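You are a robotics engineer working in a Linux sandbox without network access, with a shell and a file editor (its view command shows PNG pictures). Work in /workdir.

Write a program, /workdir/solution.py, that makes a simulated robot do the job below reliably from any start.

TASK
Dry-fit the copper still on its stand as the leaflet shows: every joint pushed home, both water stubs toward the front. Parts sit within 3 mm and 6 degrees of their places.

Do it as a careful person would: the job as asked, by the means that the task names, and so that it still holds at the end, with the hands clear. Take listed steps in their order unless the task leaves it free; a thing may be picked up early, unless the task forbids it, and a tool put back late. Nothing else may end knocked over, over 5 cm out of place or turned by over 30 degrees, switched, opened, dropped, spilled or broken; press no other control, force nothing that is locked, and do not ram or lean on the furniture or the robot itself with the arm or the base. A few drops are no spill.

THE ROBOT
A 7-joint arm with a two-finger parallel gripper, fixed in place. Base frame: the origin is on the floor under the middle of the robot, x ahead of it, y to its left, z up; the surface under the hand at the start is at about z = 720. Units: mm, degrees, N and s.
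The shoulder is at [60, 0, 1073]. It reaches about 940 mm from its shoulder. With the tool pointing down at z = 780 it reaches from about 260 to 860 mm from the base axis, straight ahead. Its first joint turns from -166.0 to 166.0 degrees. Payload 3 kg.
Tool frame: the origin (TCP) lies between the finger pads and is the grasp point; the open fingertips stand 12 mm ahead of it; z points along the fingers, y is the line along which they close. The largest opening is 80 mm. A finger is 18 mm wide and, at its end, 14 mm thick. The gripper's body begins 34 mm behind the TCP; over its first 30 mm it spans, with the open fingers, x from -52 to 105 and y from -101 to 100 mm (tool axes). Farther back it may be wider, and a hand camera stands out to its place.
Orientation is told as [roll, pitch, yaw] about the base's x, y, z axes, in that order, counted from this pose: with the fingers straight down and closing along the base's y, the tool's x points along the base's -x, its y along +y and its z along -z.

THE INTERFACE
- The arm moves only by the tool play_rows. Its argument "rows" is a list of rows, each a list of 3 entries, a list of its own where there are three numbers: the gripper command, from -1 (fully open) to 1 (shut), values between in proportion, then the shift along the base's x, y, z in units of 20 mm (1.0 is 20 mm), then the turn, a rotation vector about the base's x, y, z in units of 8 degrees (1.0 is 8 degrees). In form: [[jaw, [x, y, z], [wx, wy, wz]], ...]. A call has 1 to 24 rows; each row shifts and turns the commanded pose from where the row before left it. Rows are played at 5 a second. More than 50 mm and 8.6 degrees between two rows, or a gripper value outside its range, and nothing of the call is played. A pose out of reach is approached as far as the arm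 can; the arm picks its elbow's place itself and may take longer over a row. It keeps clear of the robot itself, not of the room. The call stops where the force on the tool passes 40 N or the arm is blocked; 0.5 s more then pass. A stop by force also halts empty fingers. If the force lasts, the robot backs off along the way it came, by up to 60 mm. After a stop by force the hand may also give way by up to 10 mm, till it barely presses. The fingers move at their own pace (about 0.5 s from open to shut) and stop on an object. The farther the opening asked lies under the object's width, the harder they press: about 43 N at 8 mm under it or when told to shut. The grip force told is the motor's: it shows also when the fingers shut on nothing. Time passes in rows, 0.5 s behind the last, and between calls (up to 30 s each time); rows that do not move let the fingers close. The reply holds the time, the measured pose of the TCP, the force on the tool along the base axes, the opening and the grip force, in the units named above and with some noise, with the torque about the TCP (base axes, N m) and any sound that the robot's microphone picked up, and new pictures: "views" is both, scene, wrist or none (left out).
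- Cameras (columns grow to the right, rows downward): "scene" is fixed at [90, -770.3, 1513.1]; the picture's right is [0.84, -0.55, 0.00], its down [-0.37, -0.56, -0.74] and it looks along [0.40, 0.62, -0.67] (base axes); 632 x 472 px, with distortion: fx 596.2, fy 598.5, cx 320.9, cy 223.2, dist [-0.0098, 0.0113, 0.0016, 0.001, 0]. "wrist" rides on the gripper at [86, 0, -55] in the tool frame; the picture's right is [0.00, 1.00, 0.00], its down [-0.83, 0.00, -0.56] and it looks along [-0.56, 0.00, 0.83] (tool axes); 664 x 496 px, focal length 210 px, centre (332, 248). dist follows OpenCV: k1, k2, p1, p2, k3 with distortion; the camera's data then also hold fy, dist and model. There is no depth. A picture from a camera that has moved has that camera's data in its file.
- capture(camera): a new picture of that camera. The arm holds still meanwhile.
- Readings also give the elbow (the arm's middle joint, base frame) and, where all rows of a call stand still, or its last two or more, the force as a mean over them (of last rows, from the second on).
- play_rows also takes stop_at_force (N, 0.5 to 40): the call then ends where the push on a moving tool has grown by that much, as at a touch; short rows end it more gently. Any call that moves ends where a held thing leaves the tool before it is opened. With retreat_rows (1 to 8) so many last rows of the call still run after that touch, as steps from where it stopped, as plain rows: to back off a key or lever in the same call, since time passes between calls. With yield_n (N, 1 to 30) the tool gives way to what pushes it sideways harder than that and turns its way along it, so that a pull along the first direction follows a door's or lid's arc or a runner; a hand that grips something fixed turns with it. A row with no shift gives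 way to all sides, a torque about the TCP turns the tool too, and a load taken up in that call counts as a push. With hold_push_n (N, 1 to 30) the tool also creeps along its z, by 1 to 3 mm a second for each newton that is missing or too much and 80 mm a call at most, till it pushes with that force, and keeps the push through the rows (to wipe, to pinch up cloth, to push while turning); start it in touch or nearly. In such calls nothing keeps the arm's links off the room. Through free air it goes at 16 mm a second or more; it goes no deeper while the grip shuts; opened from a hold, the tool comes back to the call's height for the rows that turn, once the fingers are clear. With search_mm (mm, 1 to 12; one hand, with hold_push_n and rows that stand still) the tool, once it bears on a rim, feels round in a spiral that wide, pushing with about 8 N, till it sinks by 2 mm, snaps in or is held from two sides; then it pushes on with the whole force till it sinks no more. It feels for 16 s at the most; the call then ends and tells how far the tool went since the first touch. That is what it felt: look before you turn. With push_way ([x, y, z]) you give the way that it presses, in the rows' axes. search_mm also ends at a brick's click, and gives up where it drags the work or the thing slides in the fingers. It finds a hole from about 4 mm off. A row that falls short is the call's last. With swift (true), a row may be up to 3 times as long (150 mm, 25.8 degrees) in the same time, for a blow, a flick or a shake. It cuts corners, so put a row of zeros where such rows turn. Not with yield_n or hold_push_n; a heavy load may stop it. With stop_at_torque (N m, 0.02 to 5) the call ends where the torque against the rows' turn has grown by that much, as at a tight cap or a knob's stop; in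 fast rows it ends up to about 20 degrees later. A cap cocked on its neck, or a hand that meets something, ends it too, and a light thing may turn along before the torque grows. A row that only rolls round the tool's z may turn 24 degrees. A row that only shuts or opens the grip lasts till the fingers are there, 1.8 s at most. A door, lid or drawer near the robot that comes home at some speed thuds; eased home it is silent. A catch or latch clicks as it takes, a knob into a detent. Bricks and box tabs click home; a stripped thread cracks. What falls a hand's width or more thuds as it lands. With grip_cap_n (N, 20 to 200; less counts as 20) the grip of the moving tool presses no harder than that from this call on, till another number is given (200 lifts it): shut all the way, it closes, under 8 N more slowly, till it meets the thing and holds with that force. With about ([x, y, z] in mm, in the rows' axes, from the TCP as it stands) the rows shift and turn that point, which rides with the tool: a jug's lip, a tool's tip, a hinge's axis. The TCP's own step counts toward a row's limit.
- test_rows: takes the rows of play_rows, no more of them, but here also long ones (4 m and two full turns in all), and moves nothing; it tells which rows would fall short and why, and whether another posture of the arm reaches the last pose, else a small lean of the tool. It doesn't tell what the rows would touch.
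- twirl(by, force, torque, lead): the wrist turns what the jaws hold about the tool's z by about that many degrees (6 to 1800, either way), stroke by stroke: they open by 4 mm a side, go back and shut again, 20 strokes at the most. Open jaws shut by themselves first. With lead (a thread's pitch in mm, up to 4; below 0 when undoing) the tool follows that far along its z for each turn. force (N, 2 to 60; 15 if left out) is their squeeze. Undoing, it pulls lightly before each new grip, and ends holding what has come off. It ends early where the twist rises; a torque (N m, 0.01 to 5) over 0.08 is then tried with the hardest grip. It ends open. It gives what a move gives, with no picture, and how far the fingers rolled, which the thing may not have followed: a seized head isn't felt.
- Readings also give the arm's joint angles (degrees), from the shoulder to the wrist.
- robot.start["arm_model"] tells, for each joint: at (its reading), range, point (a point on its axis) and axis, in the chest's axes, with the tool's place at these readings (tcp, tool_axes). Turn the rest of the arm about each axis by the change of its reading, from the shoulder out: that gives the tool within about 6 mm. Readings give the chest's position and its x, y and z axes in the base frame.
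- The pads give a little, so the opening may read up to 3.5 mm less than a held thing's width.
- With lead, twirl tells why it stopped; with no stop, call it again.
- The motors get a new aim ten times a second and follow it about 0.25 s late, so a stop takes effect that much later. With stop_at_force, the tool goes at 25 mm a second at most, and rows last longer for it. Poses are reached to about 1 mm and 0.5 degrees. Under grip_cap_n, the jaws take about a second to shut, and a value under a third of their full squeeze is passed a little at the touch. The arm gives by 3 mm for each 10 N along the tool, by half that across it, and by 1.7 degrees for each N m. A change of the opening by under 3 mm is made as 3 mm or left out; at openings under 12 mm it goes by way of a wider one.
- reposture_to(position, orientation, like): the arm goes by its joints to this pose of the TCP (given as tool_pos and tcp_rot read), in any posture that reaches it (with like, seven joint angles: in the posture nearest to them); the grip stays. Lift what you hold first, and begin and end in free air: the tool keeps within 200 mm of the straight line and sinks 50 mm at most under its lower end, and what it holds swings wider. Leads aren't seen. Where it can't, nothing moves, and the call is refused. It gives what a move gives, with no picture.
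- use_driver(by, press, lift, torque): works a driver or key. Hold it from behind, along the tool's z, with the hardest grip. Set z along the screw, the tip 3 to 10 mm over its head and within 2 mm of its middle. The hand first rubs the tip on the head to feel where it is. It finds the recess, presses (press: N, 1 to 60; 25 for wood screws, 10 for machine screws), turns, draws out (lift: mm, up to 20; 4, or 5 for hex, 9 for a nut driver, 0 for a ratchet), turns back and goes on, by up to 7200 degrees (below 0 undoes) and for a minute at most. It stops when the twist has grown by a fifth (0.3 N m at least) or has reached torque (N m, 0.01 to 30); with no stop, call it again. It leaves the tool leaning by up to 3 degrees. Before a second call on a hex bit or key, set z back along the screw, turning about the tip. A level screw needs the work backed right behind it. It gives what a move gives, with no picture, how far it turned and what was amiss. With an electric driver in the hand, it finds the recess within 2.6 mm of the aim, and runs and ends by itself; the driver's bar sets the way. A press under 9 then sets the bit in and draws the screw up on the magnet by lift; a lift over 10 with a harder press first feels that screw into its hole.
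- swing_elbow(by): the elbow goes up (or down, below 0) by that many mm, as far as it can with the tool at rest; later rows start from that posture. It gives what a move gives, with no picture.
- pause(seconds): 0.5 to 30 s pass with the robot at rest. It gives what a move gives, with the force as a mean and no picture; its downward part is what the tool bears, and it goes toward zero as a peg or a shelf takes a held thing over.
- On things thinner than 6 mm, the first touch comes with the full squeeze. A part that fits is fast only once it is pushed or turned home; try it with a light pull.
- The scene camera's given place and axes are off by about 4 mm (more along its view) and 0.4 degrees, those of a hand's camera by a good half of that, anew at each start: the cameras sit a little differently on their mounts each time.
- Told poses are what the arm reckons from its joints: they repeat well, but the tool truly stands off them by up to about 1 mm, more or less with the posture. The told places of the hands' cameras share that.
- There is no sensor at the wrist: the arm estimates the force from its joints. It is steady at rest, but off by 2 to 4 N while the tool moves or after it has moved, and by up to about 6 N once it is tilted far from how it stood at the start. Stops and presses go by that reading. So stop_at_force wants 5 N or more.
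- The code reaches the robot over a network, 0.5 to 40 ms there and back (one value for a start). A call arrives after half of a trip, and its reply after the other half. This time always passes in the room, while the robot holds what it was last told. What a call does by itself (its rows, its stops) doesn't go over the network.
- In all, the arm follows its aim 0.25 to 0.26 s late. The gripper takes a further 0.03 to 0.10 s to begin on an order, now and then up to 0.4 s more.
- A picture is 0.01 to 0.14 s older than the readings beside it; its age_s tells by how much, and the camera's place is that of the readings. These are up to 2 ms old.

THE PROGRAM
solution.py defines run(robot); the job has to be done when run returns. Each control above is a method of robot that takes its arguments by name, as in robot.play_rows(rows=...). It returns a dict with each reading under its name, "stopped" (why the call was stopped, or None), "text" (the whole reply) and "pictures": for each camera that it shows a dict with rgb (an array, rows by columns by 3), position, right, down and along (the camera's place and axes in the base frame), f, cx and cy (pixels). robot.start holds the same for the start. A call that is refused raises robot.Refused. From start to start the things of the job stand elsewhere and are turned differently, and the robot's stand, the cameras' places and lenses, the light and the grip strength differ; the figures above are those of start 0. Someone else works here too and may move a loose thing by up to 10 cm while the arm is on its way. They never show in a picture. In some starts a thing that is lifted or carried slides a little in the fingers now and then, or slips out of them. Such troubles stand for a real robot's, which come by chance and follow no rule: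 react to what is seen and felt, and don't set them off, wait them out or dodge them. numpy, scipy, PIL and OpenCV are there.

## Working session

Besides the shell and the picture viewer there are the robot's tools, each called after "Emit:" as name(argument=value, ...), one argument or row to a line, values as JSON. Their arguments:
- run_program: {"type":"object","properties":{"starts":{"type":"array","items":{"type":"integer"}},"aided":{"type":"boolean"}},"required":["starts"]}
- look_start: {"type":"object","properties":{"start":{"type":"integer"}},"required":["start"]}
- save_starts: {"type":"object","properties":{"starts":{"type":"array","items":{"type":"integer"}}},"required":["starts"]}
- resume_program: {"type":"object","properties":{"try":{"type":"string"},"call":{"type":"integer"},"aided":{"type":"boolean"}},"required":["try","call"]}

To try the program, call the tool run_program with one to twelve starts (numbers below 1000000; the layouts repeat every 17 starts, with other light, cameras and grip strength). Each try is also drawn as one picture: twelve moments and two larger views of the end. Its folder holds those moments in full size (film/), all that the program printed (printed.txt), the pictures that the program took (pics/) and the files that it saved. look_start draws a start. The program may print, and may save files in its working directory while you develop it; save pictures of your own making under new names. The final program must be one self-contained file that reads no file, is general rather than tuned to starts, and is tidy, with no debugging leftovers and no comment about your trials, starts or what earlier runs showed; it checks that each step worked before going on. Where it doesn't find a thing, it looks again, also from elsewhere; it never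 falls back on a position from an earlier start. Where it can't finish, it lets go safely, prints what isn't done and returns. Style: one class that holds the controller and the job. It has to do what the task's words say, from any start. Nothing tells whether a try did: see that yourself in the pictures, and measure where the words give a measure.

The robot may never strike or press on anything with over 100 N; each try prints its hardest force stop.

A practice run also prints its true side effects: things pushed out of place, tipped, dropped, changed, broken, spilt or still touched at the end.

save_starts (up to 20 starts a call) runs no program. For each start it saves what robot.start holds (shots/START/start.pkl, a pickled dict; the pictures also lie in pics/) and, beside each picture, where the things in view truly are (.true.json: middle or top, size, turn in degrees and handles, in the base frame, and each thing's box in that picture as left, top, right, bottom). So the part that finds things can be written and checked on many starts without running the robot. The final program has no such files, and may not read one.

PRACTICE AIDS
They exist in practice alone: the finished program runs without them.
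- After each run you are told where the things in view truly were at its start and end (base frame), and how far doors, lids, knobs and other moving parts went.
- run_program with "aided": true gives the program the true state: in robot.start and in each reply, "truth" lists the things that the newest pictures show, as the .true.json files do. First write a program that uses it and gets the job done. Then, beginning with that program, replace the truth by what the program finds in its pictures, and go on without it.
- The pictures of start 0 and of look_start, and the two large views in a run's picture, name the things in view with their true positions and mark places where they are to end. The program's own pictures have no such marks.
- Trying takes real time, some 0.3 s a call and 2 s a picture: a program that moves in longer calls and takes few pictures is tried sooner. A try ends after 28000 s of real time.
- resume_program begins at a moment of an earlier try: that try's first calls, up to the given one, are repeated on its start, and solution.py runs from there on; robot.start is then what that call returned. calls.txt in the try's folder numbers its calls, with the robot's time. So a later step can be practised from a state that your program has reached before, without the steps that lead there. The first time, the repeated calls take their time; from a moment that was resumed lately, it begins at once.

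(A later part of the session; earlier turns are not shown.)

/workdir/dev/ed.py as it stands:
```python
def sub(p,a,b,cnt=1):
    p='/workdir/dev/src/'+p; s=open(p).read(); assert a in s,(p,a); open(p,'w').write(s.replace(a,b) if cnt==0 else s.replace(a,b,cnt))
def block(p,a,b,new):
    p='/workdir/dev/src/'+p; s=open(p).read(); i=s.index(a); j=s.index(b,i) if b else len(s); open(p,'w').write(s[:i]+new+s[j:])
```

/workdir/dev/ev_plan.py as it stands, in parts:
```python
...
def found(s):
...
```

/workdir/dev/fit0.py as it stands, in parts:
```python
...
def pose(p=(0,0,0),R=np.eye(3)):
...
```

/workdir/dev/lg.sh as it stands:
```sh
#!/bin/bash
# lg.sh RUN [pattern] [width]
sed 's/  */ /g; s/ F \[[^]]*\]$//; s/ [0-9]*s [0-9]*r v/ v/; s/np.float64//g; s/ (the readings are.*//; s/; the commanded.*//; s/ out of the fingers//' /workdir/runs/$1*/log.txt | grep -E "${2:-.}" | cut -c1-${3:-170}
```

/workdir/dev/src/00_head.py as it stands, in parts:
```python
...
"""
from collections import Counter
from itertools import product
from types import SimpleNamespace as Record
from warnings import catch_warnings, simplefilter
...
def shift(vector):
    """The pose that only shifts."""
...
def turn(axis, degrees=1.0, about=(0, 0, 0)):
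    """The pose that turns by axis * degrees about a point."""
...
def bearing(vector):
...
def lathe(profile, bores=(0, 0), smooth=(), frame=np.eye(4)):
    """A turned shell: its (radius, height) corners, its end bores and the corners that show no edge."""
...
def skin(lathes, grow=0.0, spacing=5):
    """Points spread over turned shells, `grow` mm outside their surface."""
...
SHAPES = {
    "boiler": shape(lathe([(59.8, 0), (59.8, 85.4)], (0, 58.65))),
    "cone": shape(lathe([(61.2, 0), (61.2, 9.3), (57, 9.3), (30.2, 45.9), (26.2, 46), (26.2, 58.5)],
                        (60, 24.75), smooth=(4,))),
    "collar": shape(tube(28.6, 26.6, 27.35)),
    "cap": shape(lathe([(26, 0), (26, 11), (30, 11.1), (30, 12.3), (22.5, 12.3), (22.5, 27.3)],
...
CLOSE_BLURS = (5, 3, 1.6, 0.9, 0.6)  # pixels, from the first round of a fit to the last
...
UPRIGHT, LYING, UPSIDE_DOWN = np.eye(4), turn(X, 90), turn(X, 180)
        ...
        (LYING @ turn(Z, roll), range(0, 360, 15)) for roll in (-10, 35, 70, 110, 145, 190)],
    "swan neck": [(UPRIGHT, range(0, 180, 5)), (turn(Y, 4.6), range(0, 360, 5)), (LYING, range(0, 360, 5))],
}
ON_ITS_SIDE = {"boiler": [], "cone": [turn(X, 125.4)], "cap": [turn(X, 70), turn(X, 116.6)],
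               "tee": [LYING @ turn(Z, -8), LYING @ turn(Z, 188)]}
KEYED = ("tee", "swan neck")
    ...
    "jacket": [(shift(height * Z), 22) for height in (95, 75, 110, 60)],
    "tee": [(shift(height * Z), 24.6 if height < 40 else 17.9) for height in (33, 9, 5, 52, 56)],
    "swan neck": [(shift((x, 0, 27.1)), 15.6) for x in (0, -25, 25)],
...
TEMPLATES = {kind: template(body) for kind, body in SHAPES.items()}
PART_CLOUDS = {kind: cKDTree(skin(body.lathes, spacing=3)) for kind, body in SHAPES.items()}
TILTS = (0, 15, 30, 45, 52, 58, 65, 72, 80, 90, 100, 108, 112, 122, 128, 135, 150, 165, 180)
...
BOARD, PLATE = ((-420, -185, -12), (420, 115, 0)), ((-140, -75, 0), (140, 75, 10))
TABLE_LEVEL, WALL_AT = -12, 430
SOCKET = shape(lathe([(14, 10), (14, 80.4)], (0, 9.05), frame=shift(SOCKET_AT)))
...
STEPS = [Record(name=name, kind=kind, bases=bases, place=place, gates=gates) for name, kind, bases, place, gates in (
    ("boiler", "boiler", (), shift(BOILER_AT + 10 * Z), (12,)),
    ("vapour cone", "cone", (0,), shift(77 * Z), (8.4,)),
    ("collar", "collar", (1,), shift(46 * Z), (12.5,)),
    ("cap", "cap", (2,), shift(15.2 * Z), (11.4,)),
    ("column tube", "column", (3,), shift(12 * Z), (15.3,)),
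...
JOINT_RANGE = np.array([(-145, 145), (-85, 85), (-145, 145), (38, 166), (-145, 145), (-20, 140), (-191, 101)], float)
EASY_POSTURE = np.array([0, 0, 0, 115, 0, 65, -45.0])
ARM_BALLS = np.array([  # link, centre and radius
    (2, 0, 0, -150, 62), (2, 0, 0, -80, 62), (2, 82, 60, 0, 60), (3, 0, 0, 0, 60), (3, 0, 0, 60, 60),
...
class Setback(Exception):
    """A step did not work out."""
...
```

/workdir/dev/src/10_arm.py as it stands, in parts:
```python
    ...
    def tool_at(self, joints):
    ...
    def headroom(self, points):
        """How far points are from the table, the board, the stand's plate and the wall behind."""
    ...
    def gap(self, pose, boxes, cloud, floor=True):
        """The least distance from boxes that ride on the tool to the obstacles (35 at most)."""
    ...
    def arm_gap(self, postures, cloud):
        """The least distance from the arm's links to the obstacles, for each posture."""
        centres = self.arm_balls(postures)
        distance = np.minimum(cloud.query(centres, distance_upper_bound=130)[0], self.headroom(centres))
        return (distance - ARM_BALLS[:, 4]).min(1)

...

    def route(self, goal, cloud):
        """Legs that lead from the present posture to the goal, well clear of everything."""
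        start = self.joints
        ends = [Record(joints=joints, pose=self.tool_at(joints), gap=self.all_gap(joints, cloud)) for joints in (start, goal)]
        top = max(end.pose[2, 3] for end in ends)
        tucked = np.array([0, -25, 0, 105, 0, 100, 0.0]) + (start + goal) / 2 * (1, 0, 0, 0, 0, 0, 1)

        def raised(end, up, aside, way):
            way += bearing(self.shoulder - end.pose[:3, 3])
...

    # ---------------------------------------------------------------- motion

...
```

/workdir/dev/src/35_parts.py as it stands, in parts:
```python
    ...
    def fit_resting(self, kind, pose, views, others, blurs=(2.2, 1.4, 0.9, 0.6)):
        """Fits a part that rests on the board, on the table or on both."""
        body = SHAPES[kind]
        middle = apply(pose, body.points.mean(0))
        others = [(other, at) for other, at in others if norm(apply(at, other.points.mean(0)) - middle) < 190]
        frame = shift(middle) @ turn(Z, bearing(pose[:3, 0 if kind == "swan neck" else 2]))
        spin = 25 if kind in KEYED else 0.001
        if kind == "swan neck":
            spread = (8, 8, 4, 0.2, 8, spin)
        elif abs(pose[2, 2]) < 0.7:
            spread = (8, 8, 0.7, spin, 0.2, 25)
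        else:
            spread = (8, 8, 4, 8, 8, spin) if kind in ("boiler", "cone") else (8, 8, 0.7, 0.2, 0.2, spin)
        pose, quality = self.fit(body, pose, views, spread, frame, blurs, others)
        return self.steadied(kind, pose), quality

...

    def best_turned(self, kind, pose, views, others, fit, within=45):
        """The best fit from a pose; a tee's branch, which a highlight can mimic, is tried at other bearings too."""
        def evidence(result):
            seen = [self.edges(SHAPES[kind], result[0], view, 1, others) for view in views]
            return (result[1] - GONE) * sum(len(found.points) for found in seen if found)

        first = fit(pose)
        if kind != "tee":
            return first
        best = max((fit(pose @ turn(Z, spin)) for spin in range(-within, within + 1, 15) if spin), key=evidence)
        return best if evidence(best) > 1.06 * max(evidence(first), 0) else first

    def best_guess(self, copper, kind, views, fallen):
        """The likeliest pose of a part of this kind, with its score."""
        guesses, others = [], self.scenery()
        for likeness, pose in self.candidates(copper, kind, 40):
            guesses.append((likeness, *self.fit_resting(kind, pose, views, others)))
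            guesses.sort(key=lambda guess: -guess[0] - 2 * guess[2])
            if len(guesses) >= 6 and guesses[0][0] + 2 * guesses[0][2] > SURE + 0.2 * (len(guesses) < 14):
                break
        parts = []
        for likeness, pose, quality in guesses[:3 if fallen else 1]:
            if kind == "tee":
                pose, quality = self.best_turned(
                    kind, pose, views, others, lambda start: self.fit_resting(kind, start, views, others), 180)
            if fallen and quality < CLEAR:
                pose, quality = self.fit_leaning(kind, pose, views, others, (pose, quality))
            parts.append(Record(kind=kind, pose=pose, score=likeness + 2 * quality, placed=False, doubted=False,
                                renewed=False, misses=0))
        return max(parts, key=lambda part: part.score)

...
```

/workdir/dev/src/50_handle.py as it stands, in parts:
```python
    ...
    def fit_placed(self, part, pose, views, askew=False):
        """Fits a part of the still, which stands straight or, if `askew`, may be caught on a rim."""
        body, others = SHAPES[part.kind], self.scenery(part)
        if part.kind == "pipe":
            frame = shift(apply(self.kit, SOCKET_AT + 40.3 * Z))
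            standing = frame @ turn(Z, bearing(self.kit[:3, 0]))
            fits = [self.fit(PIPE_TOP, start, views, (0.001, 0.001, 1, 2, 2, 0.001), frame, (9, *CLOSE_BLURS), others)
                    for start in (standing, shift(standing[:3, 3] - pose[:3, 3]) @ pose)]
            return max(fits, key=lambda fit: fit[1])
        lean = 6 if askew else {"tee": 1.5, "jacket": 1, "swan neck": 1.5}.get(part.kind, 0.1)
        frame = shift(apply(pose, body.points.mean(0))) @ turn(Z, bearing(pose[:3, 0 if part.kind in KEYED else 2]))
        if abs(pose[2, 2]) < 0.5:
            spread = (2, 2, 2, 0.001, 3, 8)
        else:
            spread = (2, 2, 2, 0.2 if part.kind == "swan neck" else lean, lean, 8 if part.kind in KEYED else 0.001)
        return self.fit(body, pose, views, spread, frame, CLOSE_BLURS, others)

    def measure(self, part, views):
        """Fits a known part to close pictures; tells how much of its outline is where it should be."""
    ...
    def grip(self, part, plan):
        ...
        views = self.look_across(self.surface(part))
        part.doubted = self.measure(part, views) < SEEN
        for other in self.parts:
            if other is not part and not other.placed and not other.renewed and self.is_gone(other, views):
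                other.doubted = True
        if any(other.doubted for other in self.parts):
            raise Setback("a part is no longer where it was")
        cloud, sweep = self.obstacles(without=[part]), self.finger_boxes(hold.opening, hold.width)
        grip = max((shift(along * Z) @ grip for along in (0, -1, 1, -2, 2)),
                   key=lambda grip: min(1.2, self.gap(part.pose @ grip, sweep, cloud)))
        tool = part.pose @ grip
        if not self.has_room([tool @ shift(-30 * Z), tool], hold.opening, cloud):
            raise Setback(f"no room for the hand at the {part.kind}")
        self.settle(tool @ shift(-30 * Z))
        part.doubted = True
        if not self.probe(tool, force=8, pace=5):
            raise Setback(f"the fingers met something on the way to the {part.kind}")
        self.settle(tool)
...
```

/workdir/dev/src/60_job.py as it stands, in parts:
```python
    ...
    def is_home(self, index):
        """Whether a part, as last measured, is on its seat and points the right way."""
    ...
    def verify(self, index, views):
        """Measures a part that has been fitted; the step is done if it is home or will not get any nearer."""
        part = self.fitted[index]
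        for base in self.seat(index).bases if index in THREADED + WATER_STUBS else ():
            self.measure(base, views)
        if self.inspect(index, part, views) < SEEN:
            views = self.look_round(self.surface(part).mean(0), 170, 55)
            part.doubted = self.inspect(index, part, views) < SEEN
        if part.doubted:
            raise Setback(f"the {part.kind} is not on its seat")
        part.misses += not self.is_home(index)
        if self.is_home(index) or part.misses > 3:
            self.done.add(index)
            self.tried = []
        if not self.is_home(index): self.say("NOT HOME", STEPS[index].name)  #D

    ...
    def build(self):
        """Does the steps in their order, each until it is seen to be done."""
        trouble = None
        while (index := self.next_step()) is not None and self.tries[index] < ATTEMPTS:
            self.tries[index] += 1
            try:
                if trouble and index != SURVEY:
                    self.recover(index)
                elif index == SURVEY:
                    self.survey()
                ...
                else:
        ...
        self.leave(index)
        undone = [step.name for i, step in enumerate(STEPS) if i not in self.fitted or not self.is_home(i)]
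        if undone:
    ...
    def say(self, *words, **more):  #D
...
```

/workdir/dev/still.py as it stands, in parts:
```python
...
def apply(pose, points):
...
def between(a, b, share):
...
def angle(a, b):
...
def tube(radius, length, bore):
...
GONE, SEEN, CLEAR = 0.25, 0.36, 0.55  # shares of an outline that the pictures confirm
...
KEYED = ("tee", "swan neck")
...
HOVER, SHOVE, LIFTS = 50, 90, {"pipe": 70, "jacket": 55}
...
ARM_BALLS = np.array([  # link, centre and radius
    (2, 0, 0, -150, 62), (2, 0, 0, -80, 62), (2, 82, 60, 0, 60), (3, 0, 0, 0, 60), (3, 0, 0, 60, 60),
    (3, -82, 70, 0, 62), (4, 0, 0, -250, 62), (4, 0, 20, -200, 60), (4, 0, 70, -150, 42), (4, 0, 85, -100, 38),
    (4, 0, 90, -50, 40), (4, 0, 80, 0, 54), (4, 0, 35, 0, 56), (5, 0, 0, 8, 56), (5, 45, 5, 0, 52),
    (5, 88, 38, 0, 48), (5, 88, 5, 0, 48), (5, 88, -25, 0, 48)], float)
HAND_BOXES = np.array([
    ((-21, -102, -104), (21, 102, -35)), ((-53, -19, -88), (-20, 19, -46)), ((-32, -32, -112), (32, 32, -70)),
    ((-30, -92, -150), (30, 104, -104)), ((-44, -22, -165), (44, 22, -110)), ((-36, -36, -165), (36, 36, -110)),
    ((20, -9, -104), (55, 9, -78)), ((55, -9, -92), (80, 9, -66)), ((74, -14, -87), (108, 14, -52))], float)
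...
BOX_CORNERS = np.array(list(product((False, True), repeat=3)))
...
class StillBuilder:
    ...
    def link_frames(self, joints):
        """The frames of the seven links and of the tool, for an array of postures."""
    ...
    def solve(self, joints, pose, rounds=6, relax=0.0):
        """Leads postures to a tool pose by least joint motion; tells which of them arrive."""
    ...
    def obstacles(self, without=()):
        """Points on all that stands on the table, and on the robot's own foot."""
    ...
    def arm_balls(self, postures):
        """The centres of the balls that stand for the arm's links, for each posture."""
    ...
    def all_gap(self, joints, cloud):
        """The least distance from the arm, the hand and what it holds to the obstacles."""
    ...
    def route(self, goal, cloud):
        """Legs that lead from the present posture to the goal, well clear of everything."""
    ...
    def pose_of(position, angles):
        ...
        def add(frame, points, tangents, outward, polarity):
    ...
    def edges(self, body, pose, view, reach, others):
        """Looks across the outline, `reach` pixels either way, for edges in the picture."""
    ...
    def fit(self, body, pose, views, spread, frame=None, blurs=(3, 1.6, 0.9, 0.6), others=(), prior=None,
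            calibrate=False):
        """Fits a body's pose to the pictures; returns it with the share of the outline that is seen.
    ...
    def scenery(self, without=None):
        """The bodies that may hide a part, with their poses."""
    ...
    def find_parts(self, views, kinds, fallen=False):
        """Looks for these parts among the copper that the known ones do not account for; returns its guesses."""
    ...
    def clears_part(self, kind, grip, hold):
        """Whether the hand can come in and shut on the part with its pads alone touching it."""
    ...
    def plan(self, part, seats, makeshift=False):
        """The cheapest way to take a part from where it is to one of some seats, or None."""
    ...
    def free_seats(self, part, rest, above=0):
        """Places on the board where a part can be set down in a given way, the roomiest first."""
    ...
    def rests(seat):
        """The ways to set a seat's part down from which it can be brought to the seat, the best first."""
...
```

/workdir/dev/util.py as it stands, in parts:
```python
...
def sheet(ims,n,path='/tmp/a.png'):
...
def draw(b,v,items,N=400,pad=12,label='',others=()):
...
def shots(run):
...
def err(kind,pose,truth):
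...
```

```bash
cd /workdir && cat > /tmp/q.py <<'E'
import sys; sys.path.insert(0,'/workdir/dev')
from util import *
b,at,S=shots('020_start121')
np.set_printoptions(precision=0)
def selfgap(q):
    F=b.link_frames(q)[0]; c=b.arm_balls([q])[0][6:]; r=ARM_BALLS[6:,4]
    hand=apply(F[7],np.where(BOX_CORNERS[:,None],HAND_BOXES[:,1],HAND_BOXES[:,0]).reshape(-1,3))
    def seg(p,a,c):
        t=np.clip((p-a)@(c-a)/norm(c-a)**2,0,1); return norm(p-a-t[:,None]*(c-a),axis=1)
    a,e=b.shoulder-300*Z,b.shoulder
    return min((seg(c,a,e)-r).min(),seg(hand,a,e).min()), (seg(c,a,e)-r).min(), seg(hand,a,e).min()
for run in sorted(glob.glob('/workdir/runs/019_*')+glob.glob('/workdir/runs/020_*')):
    d=pickle.load(open(run+'/shots.pkl','rb'))
    b.shoulder=np.add(d['start']["chest position"], d['start']['arm_model']["point"][0])
    Q=[(c,np.array(r['joint angles']),r['width'],'stop_at_force' in kw) for c,name,kw,r in d['trace'] if r['joint angles']]
    c,q,w,_=max(Q,key=lambda e:e[1][3]-e[1][1]); c2,q2,w2,_=max([e for e in Q if e[3]],key=lambda e:e[1][3]-e[1][1])
    print(run[-12:],'any',c,q,round(q[3]-q[1]),np.array(selfgap(q)),' probe',c2,q2,round(q2[3]-q2[1]),np.array(selfgap(q2)))
print('refused/strayed targets')
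for q in ([-27,-46,14,167,34,33,-39],[-45,-64,-3,166,63,67,-103],[-32,-56,2,156,46,69,-9],[-34,-75,10,167,42,55,-36],[72,-83,2,166,-102,39,-164],[-46,-56,23,165,53,67,-92],[-21,-71,24,166,32,44,-14],[-49,-54,21,145,36,66,-49]):
    print(q,q[3]-q[1],np.array(selfgap(np.array(q,float))))
E
python3 /tmp/q.py
```

```text
019_start103 any 702 [ 50. -43.  -0. 148.  -2.  55.   6.] 191 [262. 262. 293.]  probe 273 [ 27.  14.  -1. 153.   0.  13.  56.] 139 [246. 246. 317.]
019_start106 any 568 [ 42. -36.  11. 161. -19.  32.  49.] 197 [210. 210. 290.]  probe 364 [ 36. -12.   5. 140. 110.  34.  53.] 152 [290. 290. 378.]
019_start107 any 614 [ 32. -62.   3. 164.  37.  42. -43.] 226 [211. 211. 242.]  probe 394 [ 27.  -2.   6. 130. 123.  31.  44.] 133 [314. 314. 435.]
019_start110 any 576 [-62. -89.  14. 164.  50.  87. -71.] 252 [178. 209. 178.]  probe 180 [-16.   8. -15. 165.  17.   8.  28.] 157 [195. 195. 253.]
019_start111 any 635 [ 66. -40.   0. 145.  -8.  56.  24.] 185 [270. 270. 310.]  probe 418 [ 36. -12.  10. 141. 123.  34.  45.] 153 [289. 289. 380.]
019_start112 any 674 [ 12. -76.  20. 160.  36.  72. -33.] 236 [198. 229. 198.]  probe 561 [ 30. -21.   7. 148. -77.  16. -88.] 169 [208. 208. 352.]
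019_start113 any 713 [ 39. -66.   1. 158.   3.  68.  -6.] 224 [204. 229. 204.]  probe 561 [  25.  -19.   -2.  144.   96.   48. -122.] 164 [280. 280. 344.]
019_start115 any 474 [  3. -27.  16. 153.  93.  35.  72.] 180 [258. 258. 313.]  probe 366 [ 34.  -4.   7. 132. 110.  34.  53.] 135 [312. 312. 427.]
019_start116 any 992 [ 28. -33.   6. 141.   9.  53. -16.] 174 [289. 289. 341.]  probe 460 [ 21.  -1.   6. 129. 116.  35.  47.] 130 [318. 318. 442.]
019_start118 any 625 [ 46. -70.   3. 160.   2.  70.   2.] 230 [189. 222. 189.]  probe 399 [ 32. -19.  -0. 148. 102.  41.  55.] 168 [269. 269. 331.]
019_start119 any 769 [-26. -63.  -2. 157.   7.  68. -29.] 220 [216. 235. 216.]  probe 360 [  25.    8.   -3.  165.    3.    7. -101.] 157 [198. 198. 234.]
019_start120 any 548 [  99.  -53.  -29.  159.  -73.   60. -181.] 212 [155. 155. 265.]  probe 355 [ 29. -11.   4. 140. 103.  40.  55.] 150 [292. 292. 382.]
020_start121 any 729 [  5. -51.  27. 160.  41.  66.  95.] 211 [228. 228. 238.]  probe 547 [  6.  -3.  27. 132. 109.  43.  51.] 134 [312. 312. 428.]
020_start122 any 634 [-71. -48.  27. 159.  28.  92.  18.] 207 [169. 235. 169.]  probe 246 [ 21. -13. -13. 143.  -4.  50. -64.] 156 [279. 279. 340.]
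020_start123 any 1053 [  23.  -41.   28.  165.   22.   55. -119.] 206 [207. 207. 209.]  probe 1654 [  45.   -8.   12.  147. -145.   53. -108.] 156 [246. 246. 381.]
020_start124 any 1 [ 22. -36.   1. 150.   1.  66.  23.] 186 [257. 257. 261.]  probe 375 [  9.  -3.  24. 131. 123.  32.  45.] 133 [314. 314. 434.]
020_start125 any 894 [ -4. -85.  -4. 166.  -6.  87.  13.] 251 [118. 199. 118.]  probe 747 [  -3.  -34.   -9.  158.  109.   21. -125.] 192 [239. 239. 270.]
020_start126 any 743 [  15.  -57.   -9.  148.  -87.   23. -133.] 205 [205. 205. 362.]  probe 572 [ 10.  -3.  24. 129. 116.  28.  52.] 132 [317. 317. 439.]
020_start127 any 420 [  -0.  -86.  -28.  167.  142.  -20. -170.] 252 [141. 141. 141.]  probe 759 [  36.  -20.  -38.  150.  -54.   55. -146.] 170 [213. 213. 352.]
020_start128 any 1013 [ 53. -39.   1. 165. -20.  26.  34.] 204 [192. 192. 266.]  probe 512 [ 39. -12.   8. 141. 123.  33.  44.] 152 [289. 289. 379.]
020_start129 any 860 [ 38. -69.  51. 174.  79. -33.  71.] 243 [149. 149. 197.]  probe 813 [   8.  -24.   48.  155. -148.   45.  -92.] 179 [219. 219. 330.]
020_start130 any 927 [  9. -42.  26. 159.  34.  33. -26.] 200 [237. 237. 285.]  probe 566 [ 24. -19.   5. 148. 120.  35.  46.] 168 [269. 269. 336.]
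020_start131 any 1710 [-52. -90.  40. 162.  64.  69. -37.] 251 [219. 219. 224.]  probe 599 [ -22.  -21.   -7.  146.   74.   77. -123.] 167 [276. 276. 308.]
020_start132 any 692 [  2. -28.  18. 153.  94.  35.  71.] 180 [257. 257. 312.]  probe 704 [ 37.   0.  12. 127. 116.  10.  58.] 126 [324. 324. 444.]
refused/strayed targets
[-27, -46, 14, 167, 34, 33, -39] 213 [192. 192. 241.]
[-45, -64, -3, 166, 63, 67, -103] 230 [196. 196. 204.]
[-32, -56, 2, 156, 46, 69, -9] 212 [248. 249. 248.]
[-34, -75, 10, 167, 42, 55, -36] 242 [192. 192. 202.]
[72, -83, 2, 166, -102, 39, -164] 249 [119. 119. 239.]
[-46, -56, 23, 165, 53, 67, -92] 221 [202. 202. 210.]
[-21, -71, 24, 166, 32, 44, -14] 237 [198. 198. 224.]
[-49, -54, 21, 145, 36, 66, -49] 199 [278. 278. 300.]
```

```bash
cd /workdir && cp -r dev/src dev/src_020 && python3 - <<'E'
import sys; sys.path.insert(0,'dev')
from ed import *
sub('00_head.py','''(turn(Y, 4.6), range(0, 360, 5)), (LYING, range(0, 360, 5))],''','''(turn(Y, 4.6), range(0, 360, 5)), (turn(X, 100), range(0, 360, 5))],''')
sub('00_head.py','''"tee": [LYING @ turn(Z, -8), LYING @ turn(Z, 188)]}''','''"tee": [LYING @ turn(Z, -8), LYING @ turn(Z, 188)], "swan neck": [turn(X, 100)]}''')
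sub('00_head.py','for height in (33, 9, 5, 52, 56)]','for height in (33, 9, 5, 56, 53)]')
sub('00_head.py','''PART_CLOUDS = {kind: cKDTree(skin(body.lathes, spacing=3)) for kind, body in SHAPES.items()}''',
'''SHOULDERS = {"tee": (lathe([(12.35, 42), (8.95, 47)]),)}  # slopes that would squeeze a part out of the fingers
PART_CLOUDS = {kind: cKDTree(skin(body.lathes + SHOULDERS.get(kind, ()), spacing=3)) for kind, body in SHAPES.items()}''')
sub('10_arm.py','''        """The least distance from the arm's links to the obstacles, for each posture."""
        centres = self.arm_balls(postures)
        distance = np.minimum(cloud.query(centres, distance_upper_bound=130)[0], self.headroom(centres))
        return (distance - ARM_BALLS[:, 4]).min(1)''','''        """The least distance from the arm's links to the obstacles, or from folding up, for each posture."""
        centres, postures = self.arm_balls(postures), np.atleast_2d(postures)
        distance = np.minimum(cloud.query(centres, distance_upper_bound=130)[0], self.headroom(centres))
        return np.minimum((distance - ARM_BALLS[:, 4]).min(1), 3 * (FOLDED + postures[:, 1] - postures[:, 3]))''')
sub('00_head.py','''EASY_POSTURE = np.array([0, 0, 0, 115, 0, 65, -45.0])''','''EASY_POSTURE = np.array([0, 0, 0, 115, 0, 65, -45.0])
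FOLDED = 213  # the elbow's reading less the shoulder's, with the hand drawn in to the robot's foot''')
sub('35_parts.py','''spread = (8, 8, 4, 0.2, 8, spin)''','''spread = (8, 8, 4, 0.2 if pose[2, 2] > 0.7 else 4, 8, spin)''')
sub('50_handle.py','''        return self.fit(body, pose, views, spread, frame, CLOSE_BLURS, others)

    def measure''','''        return max((self.fit(body, pose, views, spread, frame, CLOSE_BLURS[first:], others) for first in (0, 2)),
                   key=lambda fit: fit[1])

    def measure''')
sub('50_handle.py','''        grip = max((shift(along * Z) @ grip for along in (0, -1, 1, -2, 2)),
                   key=lambda grip: min(1.2, self.gap(part.pose @ grip, sweep, cloud)))''','''        shifted = [shift(along * Z) @ grip for along in (-1, 1, -2, 2)]
        grip = max([grip] + [other for other in shifted if self.clears_part(part.kind, other, hold)],
                   key=lambda grip: min(1.2, self.gap(part.pose @ grip, sweep, cloud)))''')
sub('60_job.py','''        part.misses += not self.is_home(index)
        if self.is_home(index) or part.misses > 3:
            self.done.add(index)
            self.tried = []
        if not self.is_home(index): self.say("NOT HOME", STEPS[index].name)  #D''','''        part.home = self.is_home(index)
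        part.misses += not part.home
        if part.home or part.misses > 3:
            self.done.add(index)
            self.tried = []
        if not part.home: self.say("NOT HOME", STEPS[index].name)  #D''')
sub('60_job.py','if i not in self.fitted or not self.is_home(i)]','if i not in self.done or not self.fitted[i].home]')
E
dev/lg.sh 020_start132 . 160 | awk -F'[][ ]' '$2>700' | head -40; dev/lg.sh 020_start122 "inject|swan" 160 | tail -8;  dev/lg.sh 020_start126 "inject|swan" 160 | tail -8
```

```text
 STOP 104 injected drop at [-402. -171. 84.]
 STOP 303 injected drop at [175. 153. 306.]
 SOUND 303 ['heard: thud']
 STOP 538 injected drop at [ 95. -41. 396.]
 SOUND 538 ['heard: thud']
[704 v151] enter 94.10 [0. 0. 0.] 89.74 [0.15 0.18]
[710 v151] enter 19 [ 0.1 -0.23 0. ] 13.93 [-0.29 0.15]
[712 v151] push 12 0.53 True
[719 v153] measure pipe 0.65 [ 0. -0. -0.06] [-0.06 0.07 -0. ] | est-true [-0.52 0.8 -0.51] yaw -75.0/-45 tilt 0/0.0
[719 v153] measure jacket 0.74 [-0.79 0.05 0.08] [-0.6 0.82 -0. ] | est-true [-0.58 0.54 -1.29] yaw -30.0/-30 tilt 0/1.3
[719 v153] inspect upper tee [0.53 0.51 0.2 0.45] [ 0.05 -0.59 0.52] [-0.52 -0.11 -0.59] | est-true [-0.65 -0.57 -0.9 ] yaw -135.0/-136 tilt 0/0.5
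[719 v153] === checkpoint 12
[719 v153] plan upper water stub 2.47 [ 0. 0. 23.] [-1. 0. -0.] 105
[728 v155] measure stub 0.58 [-0.59 0.76 -0.03] [-0. -0. -0.] | est-true [ 0.14 0.42 -0.85] yaw -45.0/-140 tilt 90/90.0
[732 v155] gripped 15.00 15.80 [-0.24 -0.02 -0.15] [0.07 0.07 0.06]
[733 v156] held stub 0.55 0.45
 STOP 734 injected drop at [ 310. -100. 43.]
[734 v156] SETBACK the stub slipped
[764 v165] kit again 0.72 [-0.15 -0.05 -0.16] [-0.02 -0.01 0.02]
[764 v165] stock: gone ['stub'] found [('stub', 1.61)]
[764 v165] found stub 1.61 [585.4 225.22 747.12] [-0.71 -0.71 -0. ] | est-true [ 0.15 -0.05 -0.88] yaw -45.0/-45 tilt 90/90.0
[764 v165] missing []
[764 v165] === checkpoint 12
[764 v165] plan upper water stub 2.18 [ 0. 0. 23.] [-1. 0. -0.] 105
[770 v167] measure stub 0.57 [-0.08 0.61 0.16] [-0. -0. -0.] | est-true [ 0.07 0.56 -0.72] yaw -45.0/-171 tilt 90/90.0
[774 v167] gripped 15.00 15.80 [0.13 0.24 0.12] [ 0.07 0.21 -0.04]
[775 v168] held stub 0.55 0.53
[784 v170] measure tee 0.52 [0.04 0.82 0.22] [-0.34 0.22 1.1 ] | est-true [-0.41 1.33 -0.63] yaw -135.0/-134 tilt 0/0.8
[784 v170] held stub 0.66 0.51
[786 v170] plug 0 -5.83 8.78 False
[788 v170] pushed -6.07 True
[798 v172] measure tee 0.50 [ 0.38 0.33 -0.06] [ 0.93 -0.26 1.26] | est-true [-0.05 1.08 -0.8 ] yaw -135.0/-133 tilt 1/0.2
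[798 v172] inspect upper water stub [0.53 0.5 0.39 0.29] [ 0.18 -1.47 1.07] [-71.7 -77.43 -8.1 ] | est-true [0.11 0.24 0.04] yaw -36.0/-48 tilt 95/95.9
[798 v172] === checkpoint 13
[798 v172] plan swan neck 1.50 [-25. 0. 27.1] [ 0.26 0. -0.97] 180
[807 v174] measure swan neck 0.67 [ 0.66 -0.15 0.18] [-0. 0.01 -0.11] | est-true [-0.04 -0.17 0.84] yaw -67.0/113 tilt 0/0.0
[813 v174] gripped 15.20 15.60 [-0.15 0.23 0.41] [-0.05 -0.13 -0.01]
[814 v175] held swan neck 0.55 0.73
 STOP 819 injected drop at [ 45. 0. 356.]
 SOUND 819 ['heard: thud']
[853 v197] missing ['swan neck']
[853 v197] SETBACK no swan neck was found
[884 v206] stock: gone [] found [('swan neck', 0.89)]
[893 v209] missing ['swan neck']
[893 v209] SETBACK no swan neck was found
[925 v218] stock: gone [] found [('swan neck', 0.84)]
[934 v221] missing ['swan neck']
TRUTH swan neck [470.0, -491.0, 10.0] 30.0 100 [-3.0, 22.0]
[1060 v250] missing ['swan neck']
[1060 v250] SETBACK no swan neck was found
[1090 v259] stock: gone [] found [('swan neck', 0.74)]
[1100 v262] missing ['swan neck']
[1100 v262] SETBACK no swan neck was found
[1130 v271] stock: gone [] found [('swan neck', 0.84)]
[1139 v274] missing ['swan neck']
TRUTH swan neck [296.0, 80.0, 10.0] 137.0 100 [-3.0, 22.0]
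```

```bash
cd /workdir && dev/lg.sh 020_start132 "^\[(8[2-9]|9|1[0-9]{3})|TRUTH swan" 160 | grep -E "^\[(8[2-9][0-9]|9[0-9][0-9]|1[0-9]{3}) |TRUTH" | head -30; ls runs/020_start132 runs/020_start132/film | head -40
```

```text
[831 v178] inspect swan neck [0.23 0.21 0.09 0.16] [ 1.47 1.66 -1.85] [ -2.3 2.3 179.29] | est-true [ 83.68 50.62 304.64] yaw 135.0/134 tilt 117/2.1
[860 v187] kit again 0.72 [-0.15 -0.11 -0.14] [-0.03 -0.02 0. ]
[860 v187] stock: gone ['swan neck'] found [('swan neck', 1.32)]
[873 v190] found swan neck 1.38 [363.78 451.25 738.61] [-0.72 -0.7 -0. ] | est-true [-1.14 2.65 -5.39] yaw 135.0/-46 tilt 117/90.0
[873 v190] missing []
[873 v190] === checkpoint 13
[873 v190] SETBACK no way to get at the swan neck
[905 v199] kit again 0.71 [-0.16 0.15 -0.21] [-0. 0.01 0.03]
[905 v199] stock: gone ['swan neck'] found [('swan neck', 1.39)]
[918 v202] found swan neck 1.42 [363.86 451.64 737.81] [-0.71 -0.7 -0. ] | est-true [-0.97 2.94 -6.21] yaw 135.0/-45 tilt 117/90.1
[918 v202] missing []
[918 v202] === checkpoint 13
[918 v202] SETBACK no way to get at the swan neck
[950 v211] kit again 0.69 [-0.32 0.3 -0.16] [0.02 0.03 0.04]
[950 v211] stock: gone ['swan neck'] found [('swan neck', 1.38)]
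[962 v214] found swan neck 1.35 [364.9 450.03 739.2 ] [-0.71 -0.7 -0. ] | est-true [ 0.08 1.32 -4.8 ] yaw 135.0/-45 tilt 117/90.0
[962 v214] missing []
[962 v214] === checkpoint 13
[962 v214] SETBACK no way to get at the swan neck
[995 v223] kit again 0.72 [-0.04 -0.09 -0.17] [-0.02 -0.01 0.01]
[995 v223] stock: gone ['swan neck'] found [('swan neck', 1.29)]
[1007 v226] found swan neck 1.33 [363.68 451.53 737.83] [-0.72 -0.7 -0. ] | est-true [-1.27 2.96 -6.19] yaw 135.0/-46 tilt 117/90.0
[1007 v226] missing []
[1007 v226] === checkpoint 13
[1007 v226] SETBACK no way to get at the swan neck
[1040 v235] kit again 0.72 [-0.33 0.11 -0.14] [-0.01 0. 0.03]
[1040 v235] stock: gone ['swan neck'] found [('swan neck', 1.33)]
[1056 v238] found swan neck 1.32 [362.09 452.89 738.77] [-0.72 -0.69 0. ] | est-true [-2.98 4.44 -5.23] yaw 135.0/-46 tilt 117/90.0
[1056 v238] missing []
[1056 v238] === checkpoint 13
runs/020_start132:
calls.txt
film
film.png
log.txt
pics
printed.txt
shots.pkl
solution.py
state0.pkl
state1.pkl
state10.pkl
state11.pkl
state12.pkl
state13.pkl
state2.pkl
state3.pkl
state4.pkl
state5.pkl
state6.pkl
state7.pkl
state8.pkl
state9.pkl

runs/020_start132/film:
00_0s.png
01_59s.png
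02_111s.png
03_174s.png
04_271s.png
05_418s.png
06_574s.png
07_765s.png
08_946s.png
09_1176s.png
10_1488s.png
11_1819s.png
```

```bash
cd /workdir && cat > /tmp/q.py <<'E'
import sys; sys.path.insert(0,'/workdir/dev')
from util import *
b,at,S=shots('020_start132')
at(190); sw=[p for p in b.parts if p.kind=='swan neck'][0]; print(inv(b.kit)@sw.pose)
ims=[draw(b,at(i),[(SHAPES['swan neck'],sw.pose)],N=420,pad=70,label=str(i)) for i in (187,188,189,199,200,201)]
sheet(ims,3)
E
python3 /tmp/q.py
```

```text
[[  1.     0.    -0.01  -6.22]
 [ -0.01  -0.    -1.   -73.68]
 [ -0.     1.    -0.     7.09]
 [  0.     0.     0.     1.  ]]
```

View /tmp/a.png

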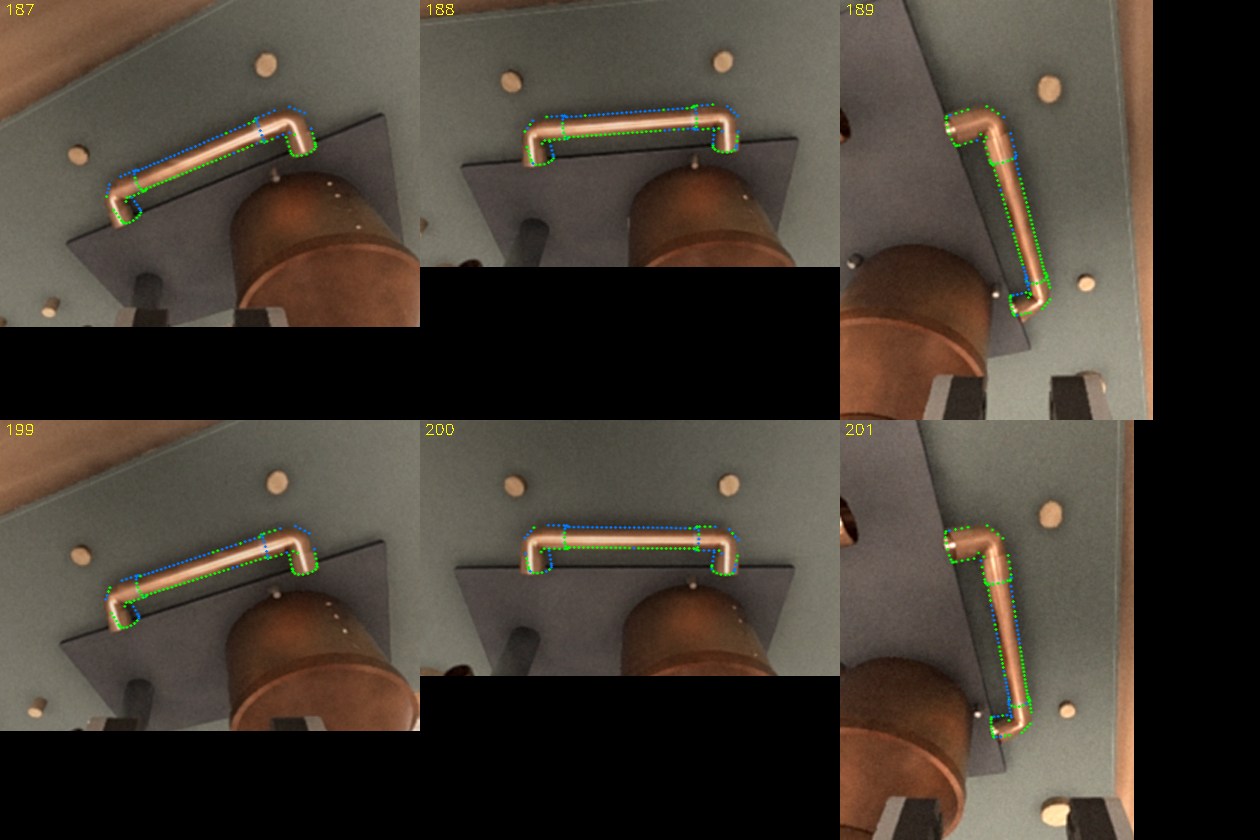

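```bash
cd /workdir && python3 dev/mk.py && cat > /tmp/q.py <<'E'
import sys; sys.path.insert(0,'/workdir/dev')
from util import *
for run,rng,k in (('020_start132',range(178,190),190),('020_start132',range(190,202),202),('020_start128',range(164,176),176),('020_start123',range(250,262),262)):
    b,at,S=shots(run)
    V=[at(i) for i in rng]; at(k); b.held=None
    b.parts=[p for p in b.parts if p.kind!='swan neck']
    t=time.time(); g=b.find_parts(V,['swan neck'],True)[0]
    print(run,round(g.score,2),err(g.kind,g.pose,S[k]['truth']),angle(g.pose[:3,2],Z),[ (t['tilt']) for t in S[k]['truth'] if t['name']=='swan neck'],time.time()-t)
    seat=b.seat(13); p=b.plan(g,[seat]); print(' direct',p and p.cost)
    if not p:
      for rest in [*b.rests(seat),inv(b.kit)@g.pose]:
        p=b.plan(g,b.free_seats(g,rest)[:12:5],makeshift=True); print(' staged',p and (p.cost,p.hold.pose[:3,3]))
        if p: break
E
python3 /tmp/q.py
```

```text
020_start132 1.39 [-0.34  1.67 -4.4 ] 97.56194084648973 [117] 10.3475980758667
 direct None
 staged None
 staged None
 staged None
020_start132 1.45 [-0.76  2.48 -5.02] 99.60915993911244 [117] 9.798993587493896
 direct None
 staged None
 staged None
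 staged None
020_start128 1.38 [ 0.99  0.97 -5.43] 91.63290549025015 [123] 9.967702150344849
 direct None
 staged None
 staged None
 staged (np.float64(12.319688907980716), array([-25. ,  -8. ,  27.1]))
020_start123 1.58 [ 0.    0.42 -0.65] 102.29159628369142 [100] 6.834957838058472
 direct None
 staged None
 staged (np.float64(3.3648754773469767), array([75.  ,  6.78,  1.76]))
```

```bash
cd /workdir && python3 - <<'E'
import sys; sys.path.insert(0,'dev')
from ed import *
block('35_parts.py','    def best_turned(','    def best_guess(','''    def best_turned(self, kind, pose, views, others, fit, within=45):
        """The best fit from a pose; a tee or a lying swan neck is also tried rolled about its tube."""
        def evidence(result):
            seen = [self.edges(SHAPES[kind], result[0], view, 1, others) for view in views]
            return (result[1] - GONE) * sum(len(found.points) for found in seen if found)

        first = fit(pose)
        if kind == "tee":
            rolls = [turn(Z, degrees) for degrees in range(-within, within + 1, 15) if degrees]
        elif kind == "swan neck" and pose[2, 2] < 0.7:
            rolls = [turn(X, degrees, about=27.1 * Z) for degrees in (-36, -24, -12, 12, 24, 36)]
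        else:
            return first
        best = max((fit(pose @ roll) for roll in rolls), key=evidence)
        return best if evidence(best) > 1.06 * max(evidence(first), 0) else first

''')
sub('35_parts.py','''            if kind == "tee":
                pose, quality = self.best_turned(
                    kind, pose, views, others, lambda start: self.fit_resting(kind, start, views, others), 180)
''','''            if kind in KEYED:
                pose, quality = self.best_turned(
                    kind, pose, views, others, lambda start: self.fit_resting(kind, start, views, others), 180)
''')
E
python3 dev/mk.py; python3 /tmp/q.py
```

```text
020_start132 1.42 [-0.6   0.51 -0.39] 119.0317633221375 [117] 12.9308180809021
 direct None
 staged None
 staged (np.float64(4.788904701271756), array([75.  , -7.61,  8.47]))
020_start132 1.48 [-0.58  2.65 -5.84] 96.34485294429025 [117] 11.155435800552368
 direct None
 staged None
 staged None
 staged None
020_start128 1.42 [-0.31  0.05 -0.32] 124.47012824032088 [123] 11.704304695129395
 direct None
 staged None
 staged (np.float64(3.39504486179021), array([75.  ,  7.42,  3.  ]))
020_start123 1.57 [-0.01  0.43 -0.66] 102.32644124306735 [100] 9.452982902526855
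 direct None
 staged None
 staged (np.float64(3.36526418249335), array([75.  ,  6.78,  1.76]))
```

```bash
cd /workdir && cat > /tmp/q2.py <<'E'
import sys; sys.path.insert(0,'/workdir/dev')
from util import *
for run,rng,k in (('020_start132',range(190,202),202),):
    b,at,S=shots(run)
    V=[at(i) for i in rng]; at(k); b.held=None
    b.parts=[p for p in b.parts if p.kind!='swan neck']
    g=b.find_parts(V,['swan neck'],True)[0]; b.parts.pop(); O=b.scenery()
    for deg in (0,-36,-24,-12,12,24,36):
        P,q=b.fit_resting('swan neck',g.pose@turn(X,deg,about=27.1*Z),V,O)
        n=sum(len(f.points) for f in [b.edges(SHAPES['swan neck'],P,v,1,O) for v in V] if f)
        print(deg,round(q,3),n,round((q-GONE)*n),round(angle(P[:3,2],Z)),err(g.kind,P,S[k]['truth']))
E
python3 /tmp/q2.py
```

```text
0 0.409 771 122 94 [-0.64  2.71 -6.07]
-36 0.357 754 80 63 [ -1.84   2.48 -10.59]
-24 0.396 768 112 84 [-0.47  2.51 -7.42]
-12 0.41 771 123 92 [-0.68  2.73 -6.24]
12 0.376 891 112 105 [-0.78  2.5  -4.7 ]
24 0.38 945 123 119 [-0.63  1.37 -2.41]
36 0.389 956 133 120 [-0.48  0.74 -0.89]
```

```bash
cd /workdir && cat > dev/ev_route.py <<'E'
import sys; sys.path.insert(0,'/workdir/dev')
from util import *
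import collections
res=collections.defaultdict(list)
for run in sys.argv[1:]:
    b,at,S=shots(run)
    held=[pickle.loads(s['state'])['held'] for s in S]
    for i in range(1,len(S)-2):
        if not(held[i] and not held[i-1] and held[i+1]): continue
        at(i); k=b.held.kind
        q=b.solve(b.joints,shift(LIFTS.get(k,35)*Z)@b.tool,12)[0][0]; b.reading=dict(b.reading,**{'joint angles':q})
        goal=np.array(S[i+1]['reading']['joint angles'])
        if held[i+2] and k!='x':
            a,c=[b.pose_of(S[j]['reading']['tool_pos'],S[j]['reading']['tcp_rot']) for j in (i+1,i+2)]
            goal=b.solve(goal,between(a,c,.5),12)[0][0]
        t=time.time(); cloud=b.obstacles()
        try: legs=b.route(goal,cloud)
        except Setback: print(run,i,k,'no route'); continue
        t=time.time()-t
        Q=np.vstack(legs); P=apply(inv(b.kit),(b.link_frames(Q)[:,7]@b.held.in_hand@np.r_[SHAPES[k].points.mean(0),1])[:,:3])
        L=norm(np.diff(P,axis=0),axis=1).sum(); g=min(b.all_gap(q,cloud) for q in Q[len(Q)//5:-len(Q)//5:2])
        res[k].append((P[:,1].min(),P[:,2].max(),L,g,t,len(legs)))
np.set_printoptions(precision=0)
for k,v in res.items():
    v=np.array(v); print(k,len(v),'ymin',np.sort(v[:,0])[[0,1,len(v)//2]],'zmax',np.sort(v[:,1])[[-1,-2,len(v)//2]],'len',np.sort(v[:,2])[[-1,len(v)//2]],'gap',np.sort(v[:,3])[[0,len(v)//2]],'t %.1f'%v[:,4].max(),'legs %.1f'%v[:,5].mean())
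E
R=$(ls runs | grep -E "^019"); time python3 dev/ev_route.py $R
```

```text
019_start106 108 swan neck no route
019_start112 114 swan neck no route
boiler 12 ymin [-0. -0. -0.] zmax [142. 138. 134.] len [504. 449.] gap [29. 35.] t 0.2 legs 3.0
cone 12 ymin [-168. -164. -133.] zmax [186. 186. 185.] len [583. 545.] gap [35. 35.] t 0.2 legs 3.0
collar 12 ymin [-0. -0.  1.] zmax [235. 235. 234.] len [377. 350.] gap [35. 35.] t 0.1 legs 2.0
cap 12 ymin [-47. -31. -30.] zmax [234. 234. 222.] len [380. 329.] gap [35. 35.] t 0.1 legs 2.0
column 13 ymin [-168. -164. -104.] zmax [340. 307. 280.] len [1102.  472.] gap [23. 35.] t 2.0 legs 2.5
reducer 11 ymin [-153. -121. -120.] zmax [325. 325. 322.] len [493. 452.] gap [35. 35.] t 0.2 legs 2.0
stub 30 ymin [-193. -166. -104.] zmax [371. 368. 268.] len [800. 378.] gap [27. 35.] t 3.0 legs 1.9
pipe 10 ymin [-1. -1. -0.] zmax [284. 282. 238.] len [330. 233.] gap [29. 34.] t 0.2 legs 2.1
tee 20 ymin [-170. -163.  -54.] zmax [430. 421. 387.] len [800. 441.] gap [23. 35.] t 0.6 legs 1.8
jacket 10 ymin [-25. -23.  -1.] zmax [441. 438. 403.] len [658. 542.] gap [35. 35.] t 0.1 legs 1.8
swan neck 6 ymin [-319. -265. -161.] zmax [735. 672. 517.] len [1472.  854.] gap [19. 35.] t 4.2 legs 2.3
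real	1m19.419s
user	1m18.785s
sys	0m0.703s
```

```bash
cd /workdir && python3 - <<'E'
import sys; sys.path.insert(0,'dev')
from ed import *
block('10_arm.py','    def route(','    # ---------------------------------------------------------------- motion','''    def detours(self, start, goal):
        """Lists of postures to pass on the way: raised over both ends, set aside, or with the arm drawn in."""
        top = max(self.tool_at(joints)[2, 3] for joints in (start, goal))
        tucked = np.array([0, -25, 0, 105, 0, 100, 0.0]) + (start + goal) / 2 * (1, 0, 0, 0, 0, 0, 1)
        asides = [(0, 0), (35, 0), (70, 0), (150, 0), *product([120], range(72, 360, 72))]

        def raised(joints, up, aside, way):
            pose = self.tool_at(joints)
            way += bearing(self.shoulder - pose[:3, 3])
            pose = shift(Z * (top + up - pose[2, 3]) + apply(turn(Z, way), aside * X)) @ pose
            (joints,), (ok,) = self.solve(joints, pose, 12)
            return joints if ok else self.solve(joints, pose, 16, relax=0.1)[0][0]

        detours = []
        for up in (0, 50, 110, 180, 260, 340):
            first, last = ([raised(joints, up, *aside) for aside in asides] for joints in (start, goal))
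            detours += [*product(first, last), *[(a, tucked, b) for a, b in zip(first[:4], last)]]
        return detours

    def toll(self, stops):
        """What a way costs: its length and, with a part in the hand, its height and its reach toward the table's edge."""
        places = self.link_frames(np.linspace(stops[:-1], stops[1:], 7, axis=1).reshape(-1, 7))[:, 7, :3, 3]
        toll = norm(np.diff(places, axis=0), axis=1).sum() + 2 * abs(np.diff(stops, axis=0)).max(1).sum()
        if self.held:
            toll += places[:, 2].max() + 6 * max(0, -FRONT_ROW - apply(inv(self.kit), places)[:, 1].min())
        return toll

    def route(self, goal, cloud):
        """Legs that lead from the present posture to the goal, well clear of everything."""
        start = self.joints
        ends = [(self.tool_at(joints)[:3, 3], self.all_gap(joints, cloud)) for joints in (start, goal)]

        @cache
        def is_clear(a, b, margin):
            leg = self.leg(np.array(a), np.array(b))
            for joints in np.vstack([leg[4::8], leg[::2]]):
                place = self.tool_at(joints)[:3, 3]
                if self.all_gap(joints, cloud) < min(margin, *[gap - 2 + 0.1 * norm(place - end) for end, gap in ends]):
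                    return False
            return True

        def options():
            if not self.held:
                yield (start, goal), 30
            ways = [(start, *detour, goal) for detour in [(), *self.detours(start, goal)]]
            priced = product([(self.toll(np.array(stops)), stops) for stops in ways], ((30, 0), (14, 500), (7, 5000)))
            for (_, stops), (margin, _) in sorted(priced, key=lambda option: option[0][0] + option[1][1]):
                yield stops, margin

        for stops, margin in options():
            pairs = [(a, b) for a, b in zip(stops, stops[1:]) if abs(b - a).max() > 0.2]
            if all(is_clear(tuple(a), tuple(b), margin) for a, b in pairs[:1] + pairs[:0:-1]):
                return [self.leg(a, b) for a, b in pairs]
        raise Setback("no clear way for the arm")

''')
sub('00_head.py','from collections import Counter\n','from collections import Counter\nfrom functools import cache\n')
sub('00_head.py','TABLE_LEVEL, WALL_AT = -12, 430','TABLE_LEVEL, WALL_AT, FRONT_ROW = -12, 430, 140')
E
python3 -V; python3 dev/mk.py; R=$(ls runs | grep -E "^019"); time python3 dev/ev_route.py $R
```

```text
Python 3.13.15
019_start106 108 swan neck no route
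019_start112 114 swan neck no route
boiler 12 ymin [-10.  -0.  -0.] zmax [134. 131. 130.] len [501. 439.] gap [30. 35.] t 0.5 legs 3.0
cone 12 ymin [-161. -157. -128.] zmax [187. 186. 185.] len [489. 443.] gap [33. 35.] t 0.5 legs 3.0
collar 12 ymin [-0. -0.  1.] zmax [234. 234. 234.] len [350. 315.] gap [35. 35.] t 0.5 legs 2.0
cap 12 ymin [-42. -35. -30.] zmax [234. 234. 222.] len [338. 328.] gap [33. 35.] t 0.5 legs 2.0
column 13 ymin [-167. -160. -104.] zmax [307. 306. 246.] len [858. 396.] gap [18. 35.] t 0.8 legs 2.6
reducer 11 ymin [-146. -117. -115.] zmax [324. 323. 321.] len [491. 377.] gap [31. 35.] t 0.5 legs 2.0
stub 30 ymin [-166. -154. -107.] zmax [327. 322. 268.] len [852. 366.] gap [29. 35.] t 0.6 legs 1.9
pipe 10 ymin [-36.  -1.  -0.] zmax [238. 237. 236.] len [280. 233.] gap [18. 30.] t 0.6 legs 2.1
tee 20 ymin [-170. -163.  -57.] zmax [402. 390. 379.] len [683. 410.] gap [24. 35.] t 0.9 legs 1.7
jacket 10 ymin [-25. -23.  -1.] zmax [417. 404. 401.] len [509. 469.] gap [35. 35.] t 0.5 legs 1.8
swan neck 6 ymin [-230. -229. -171.] zmax [648. 471. 462.] len [1307.  654.] gap [35. 35.] t 0.8 legs 2.2
real	1m17.039s
user	1m16.654s
sys	0m0.496s
```

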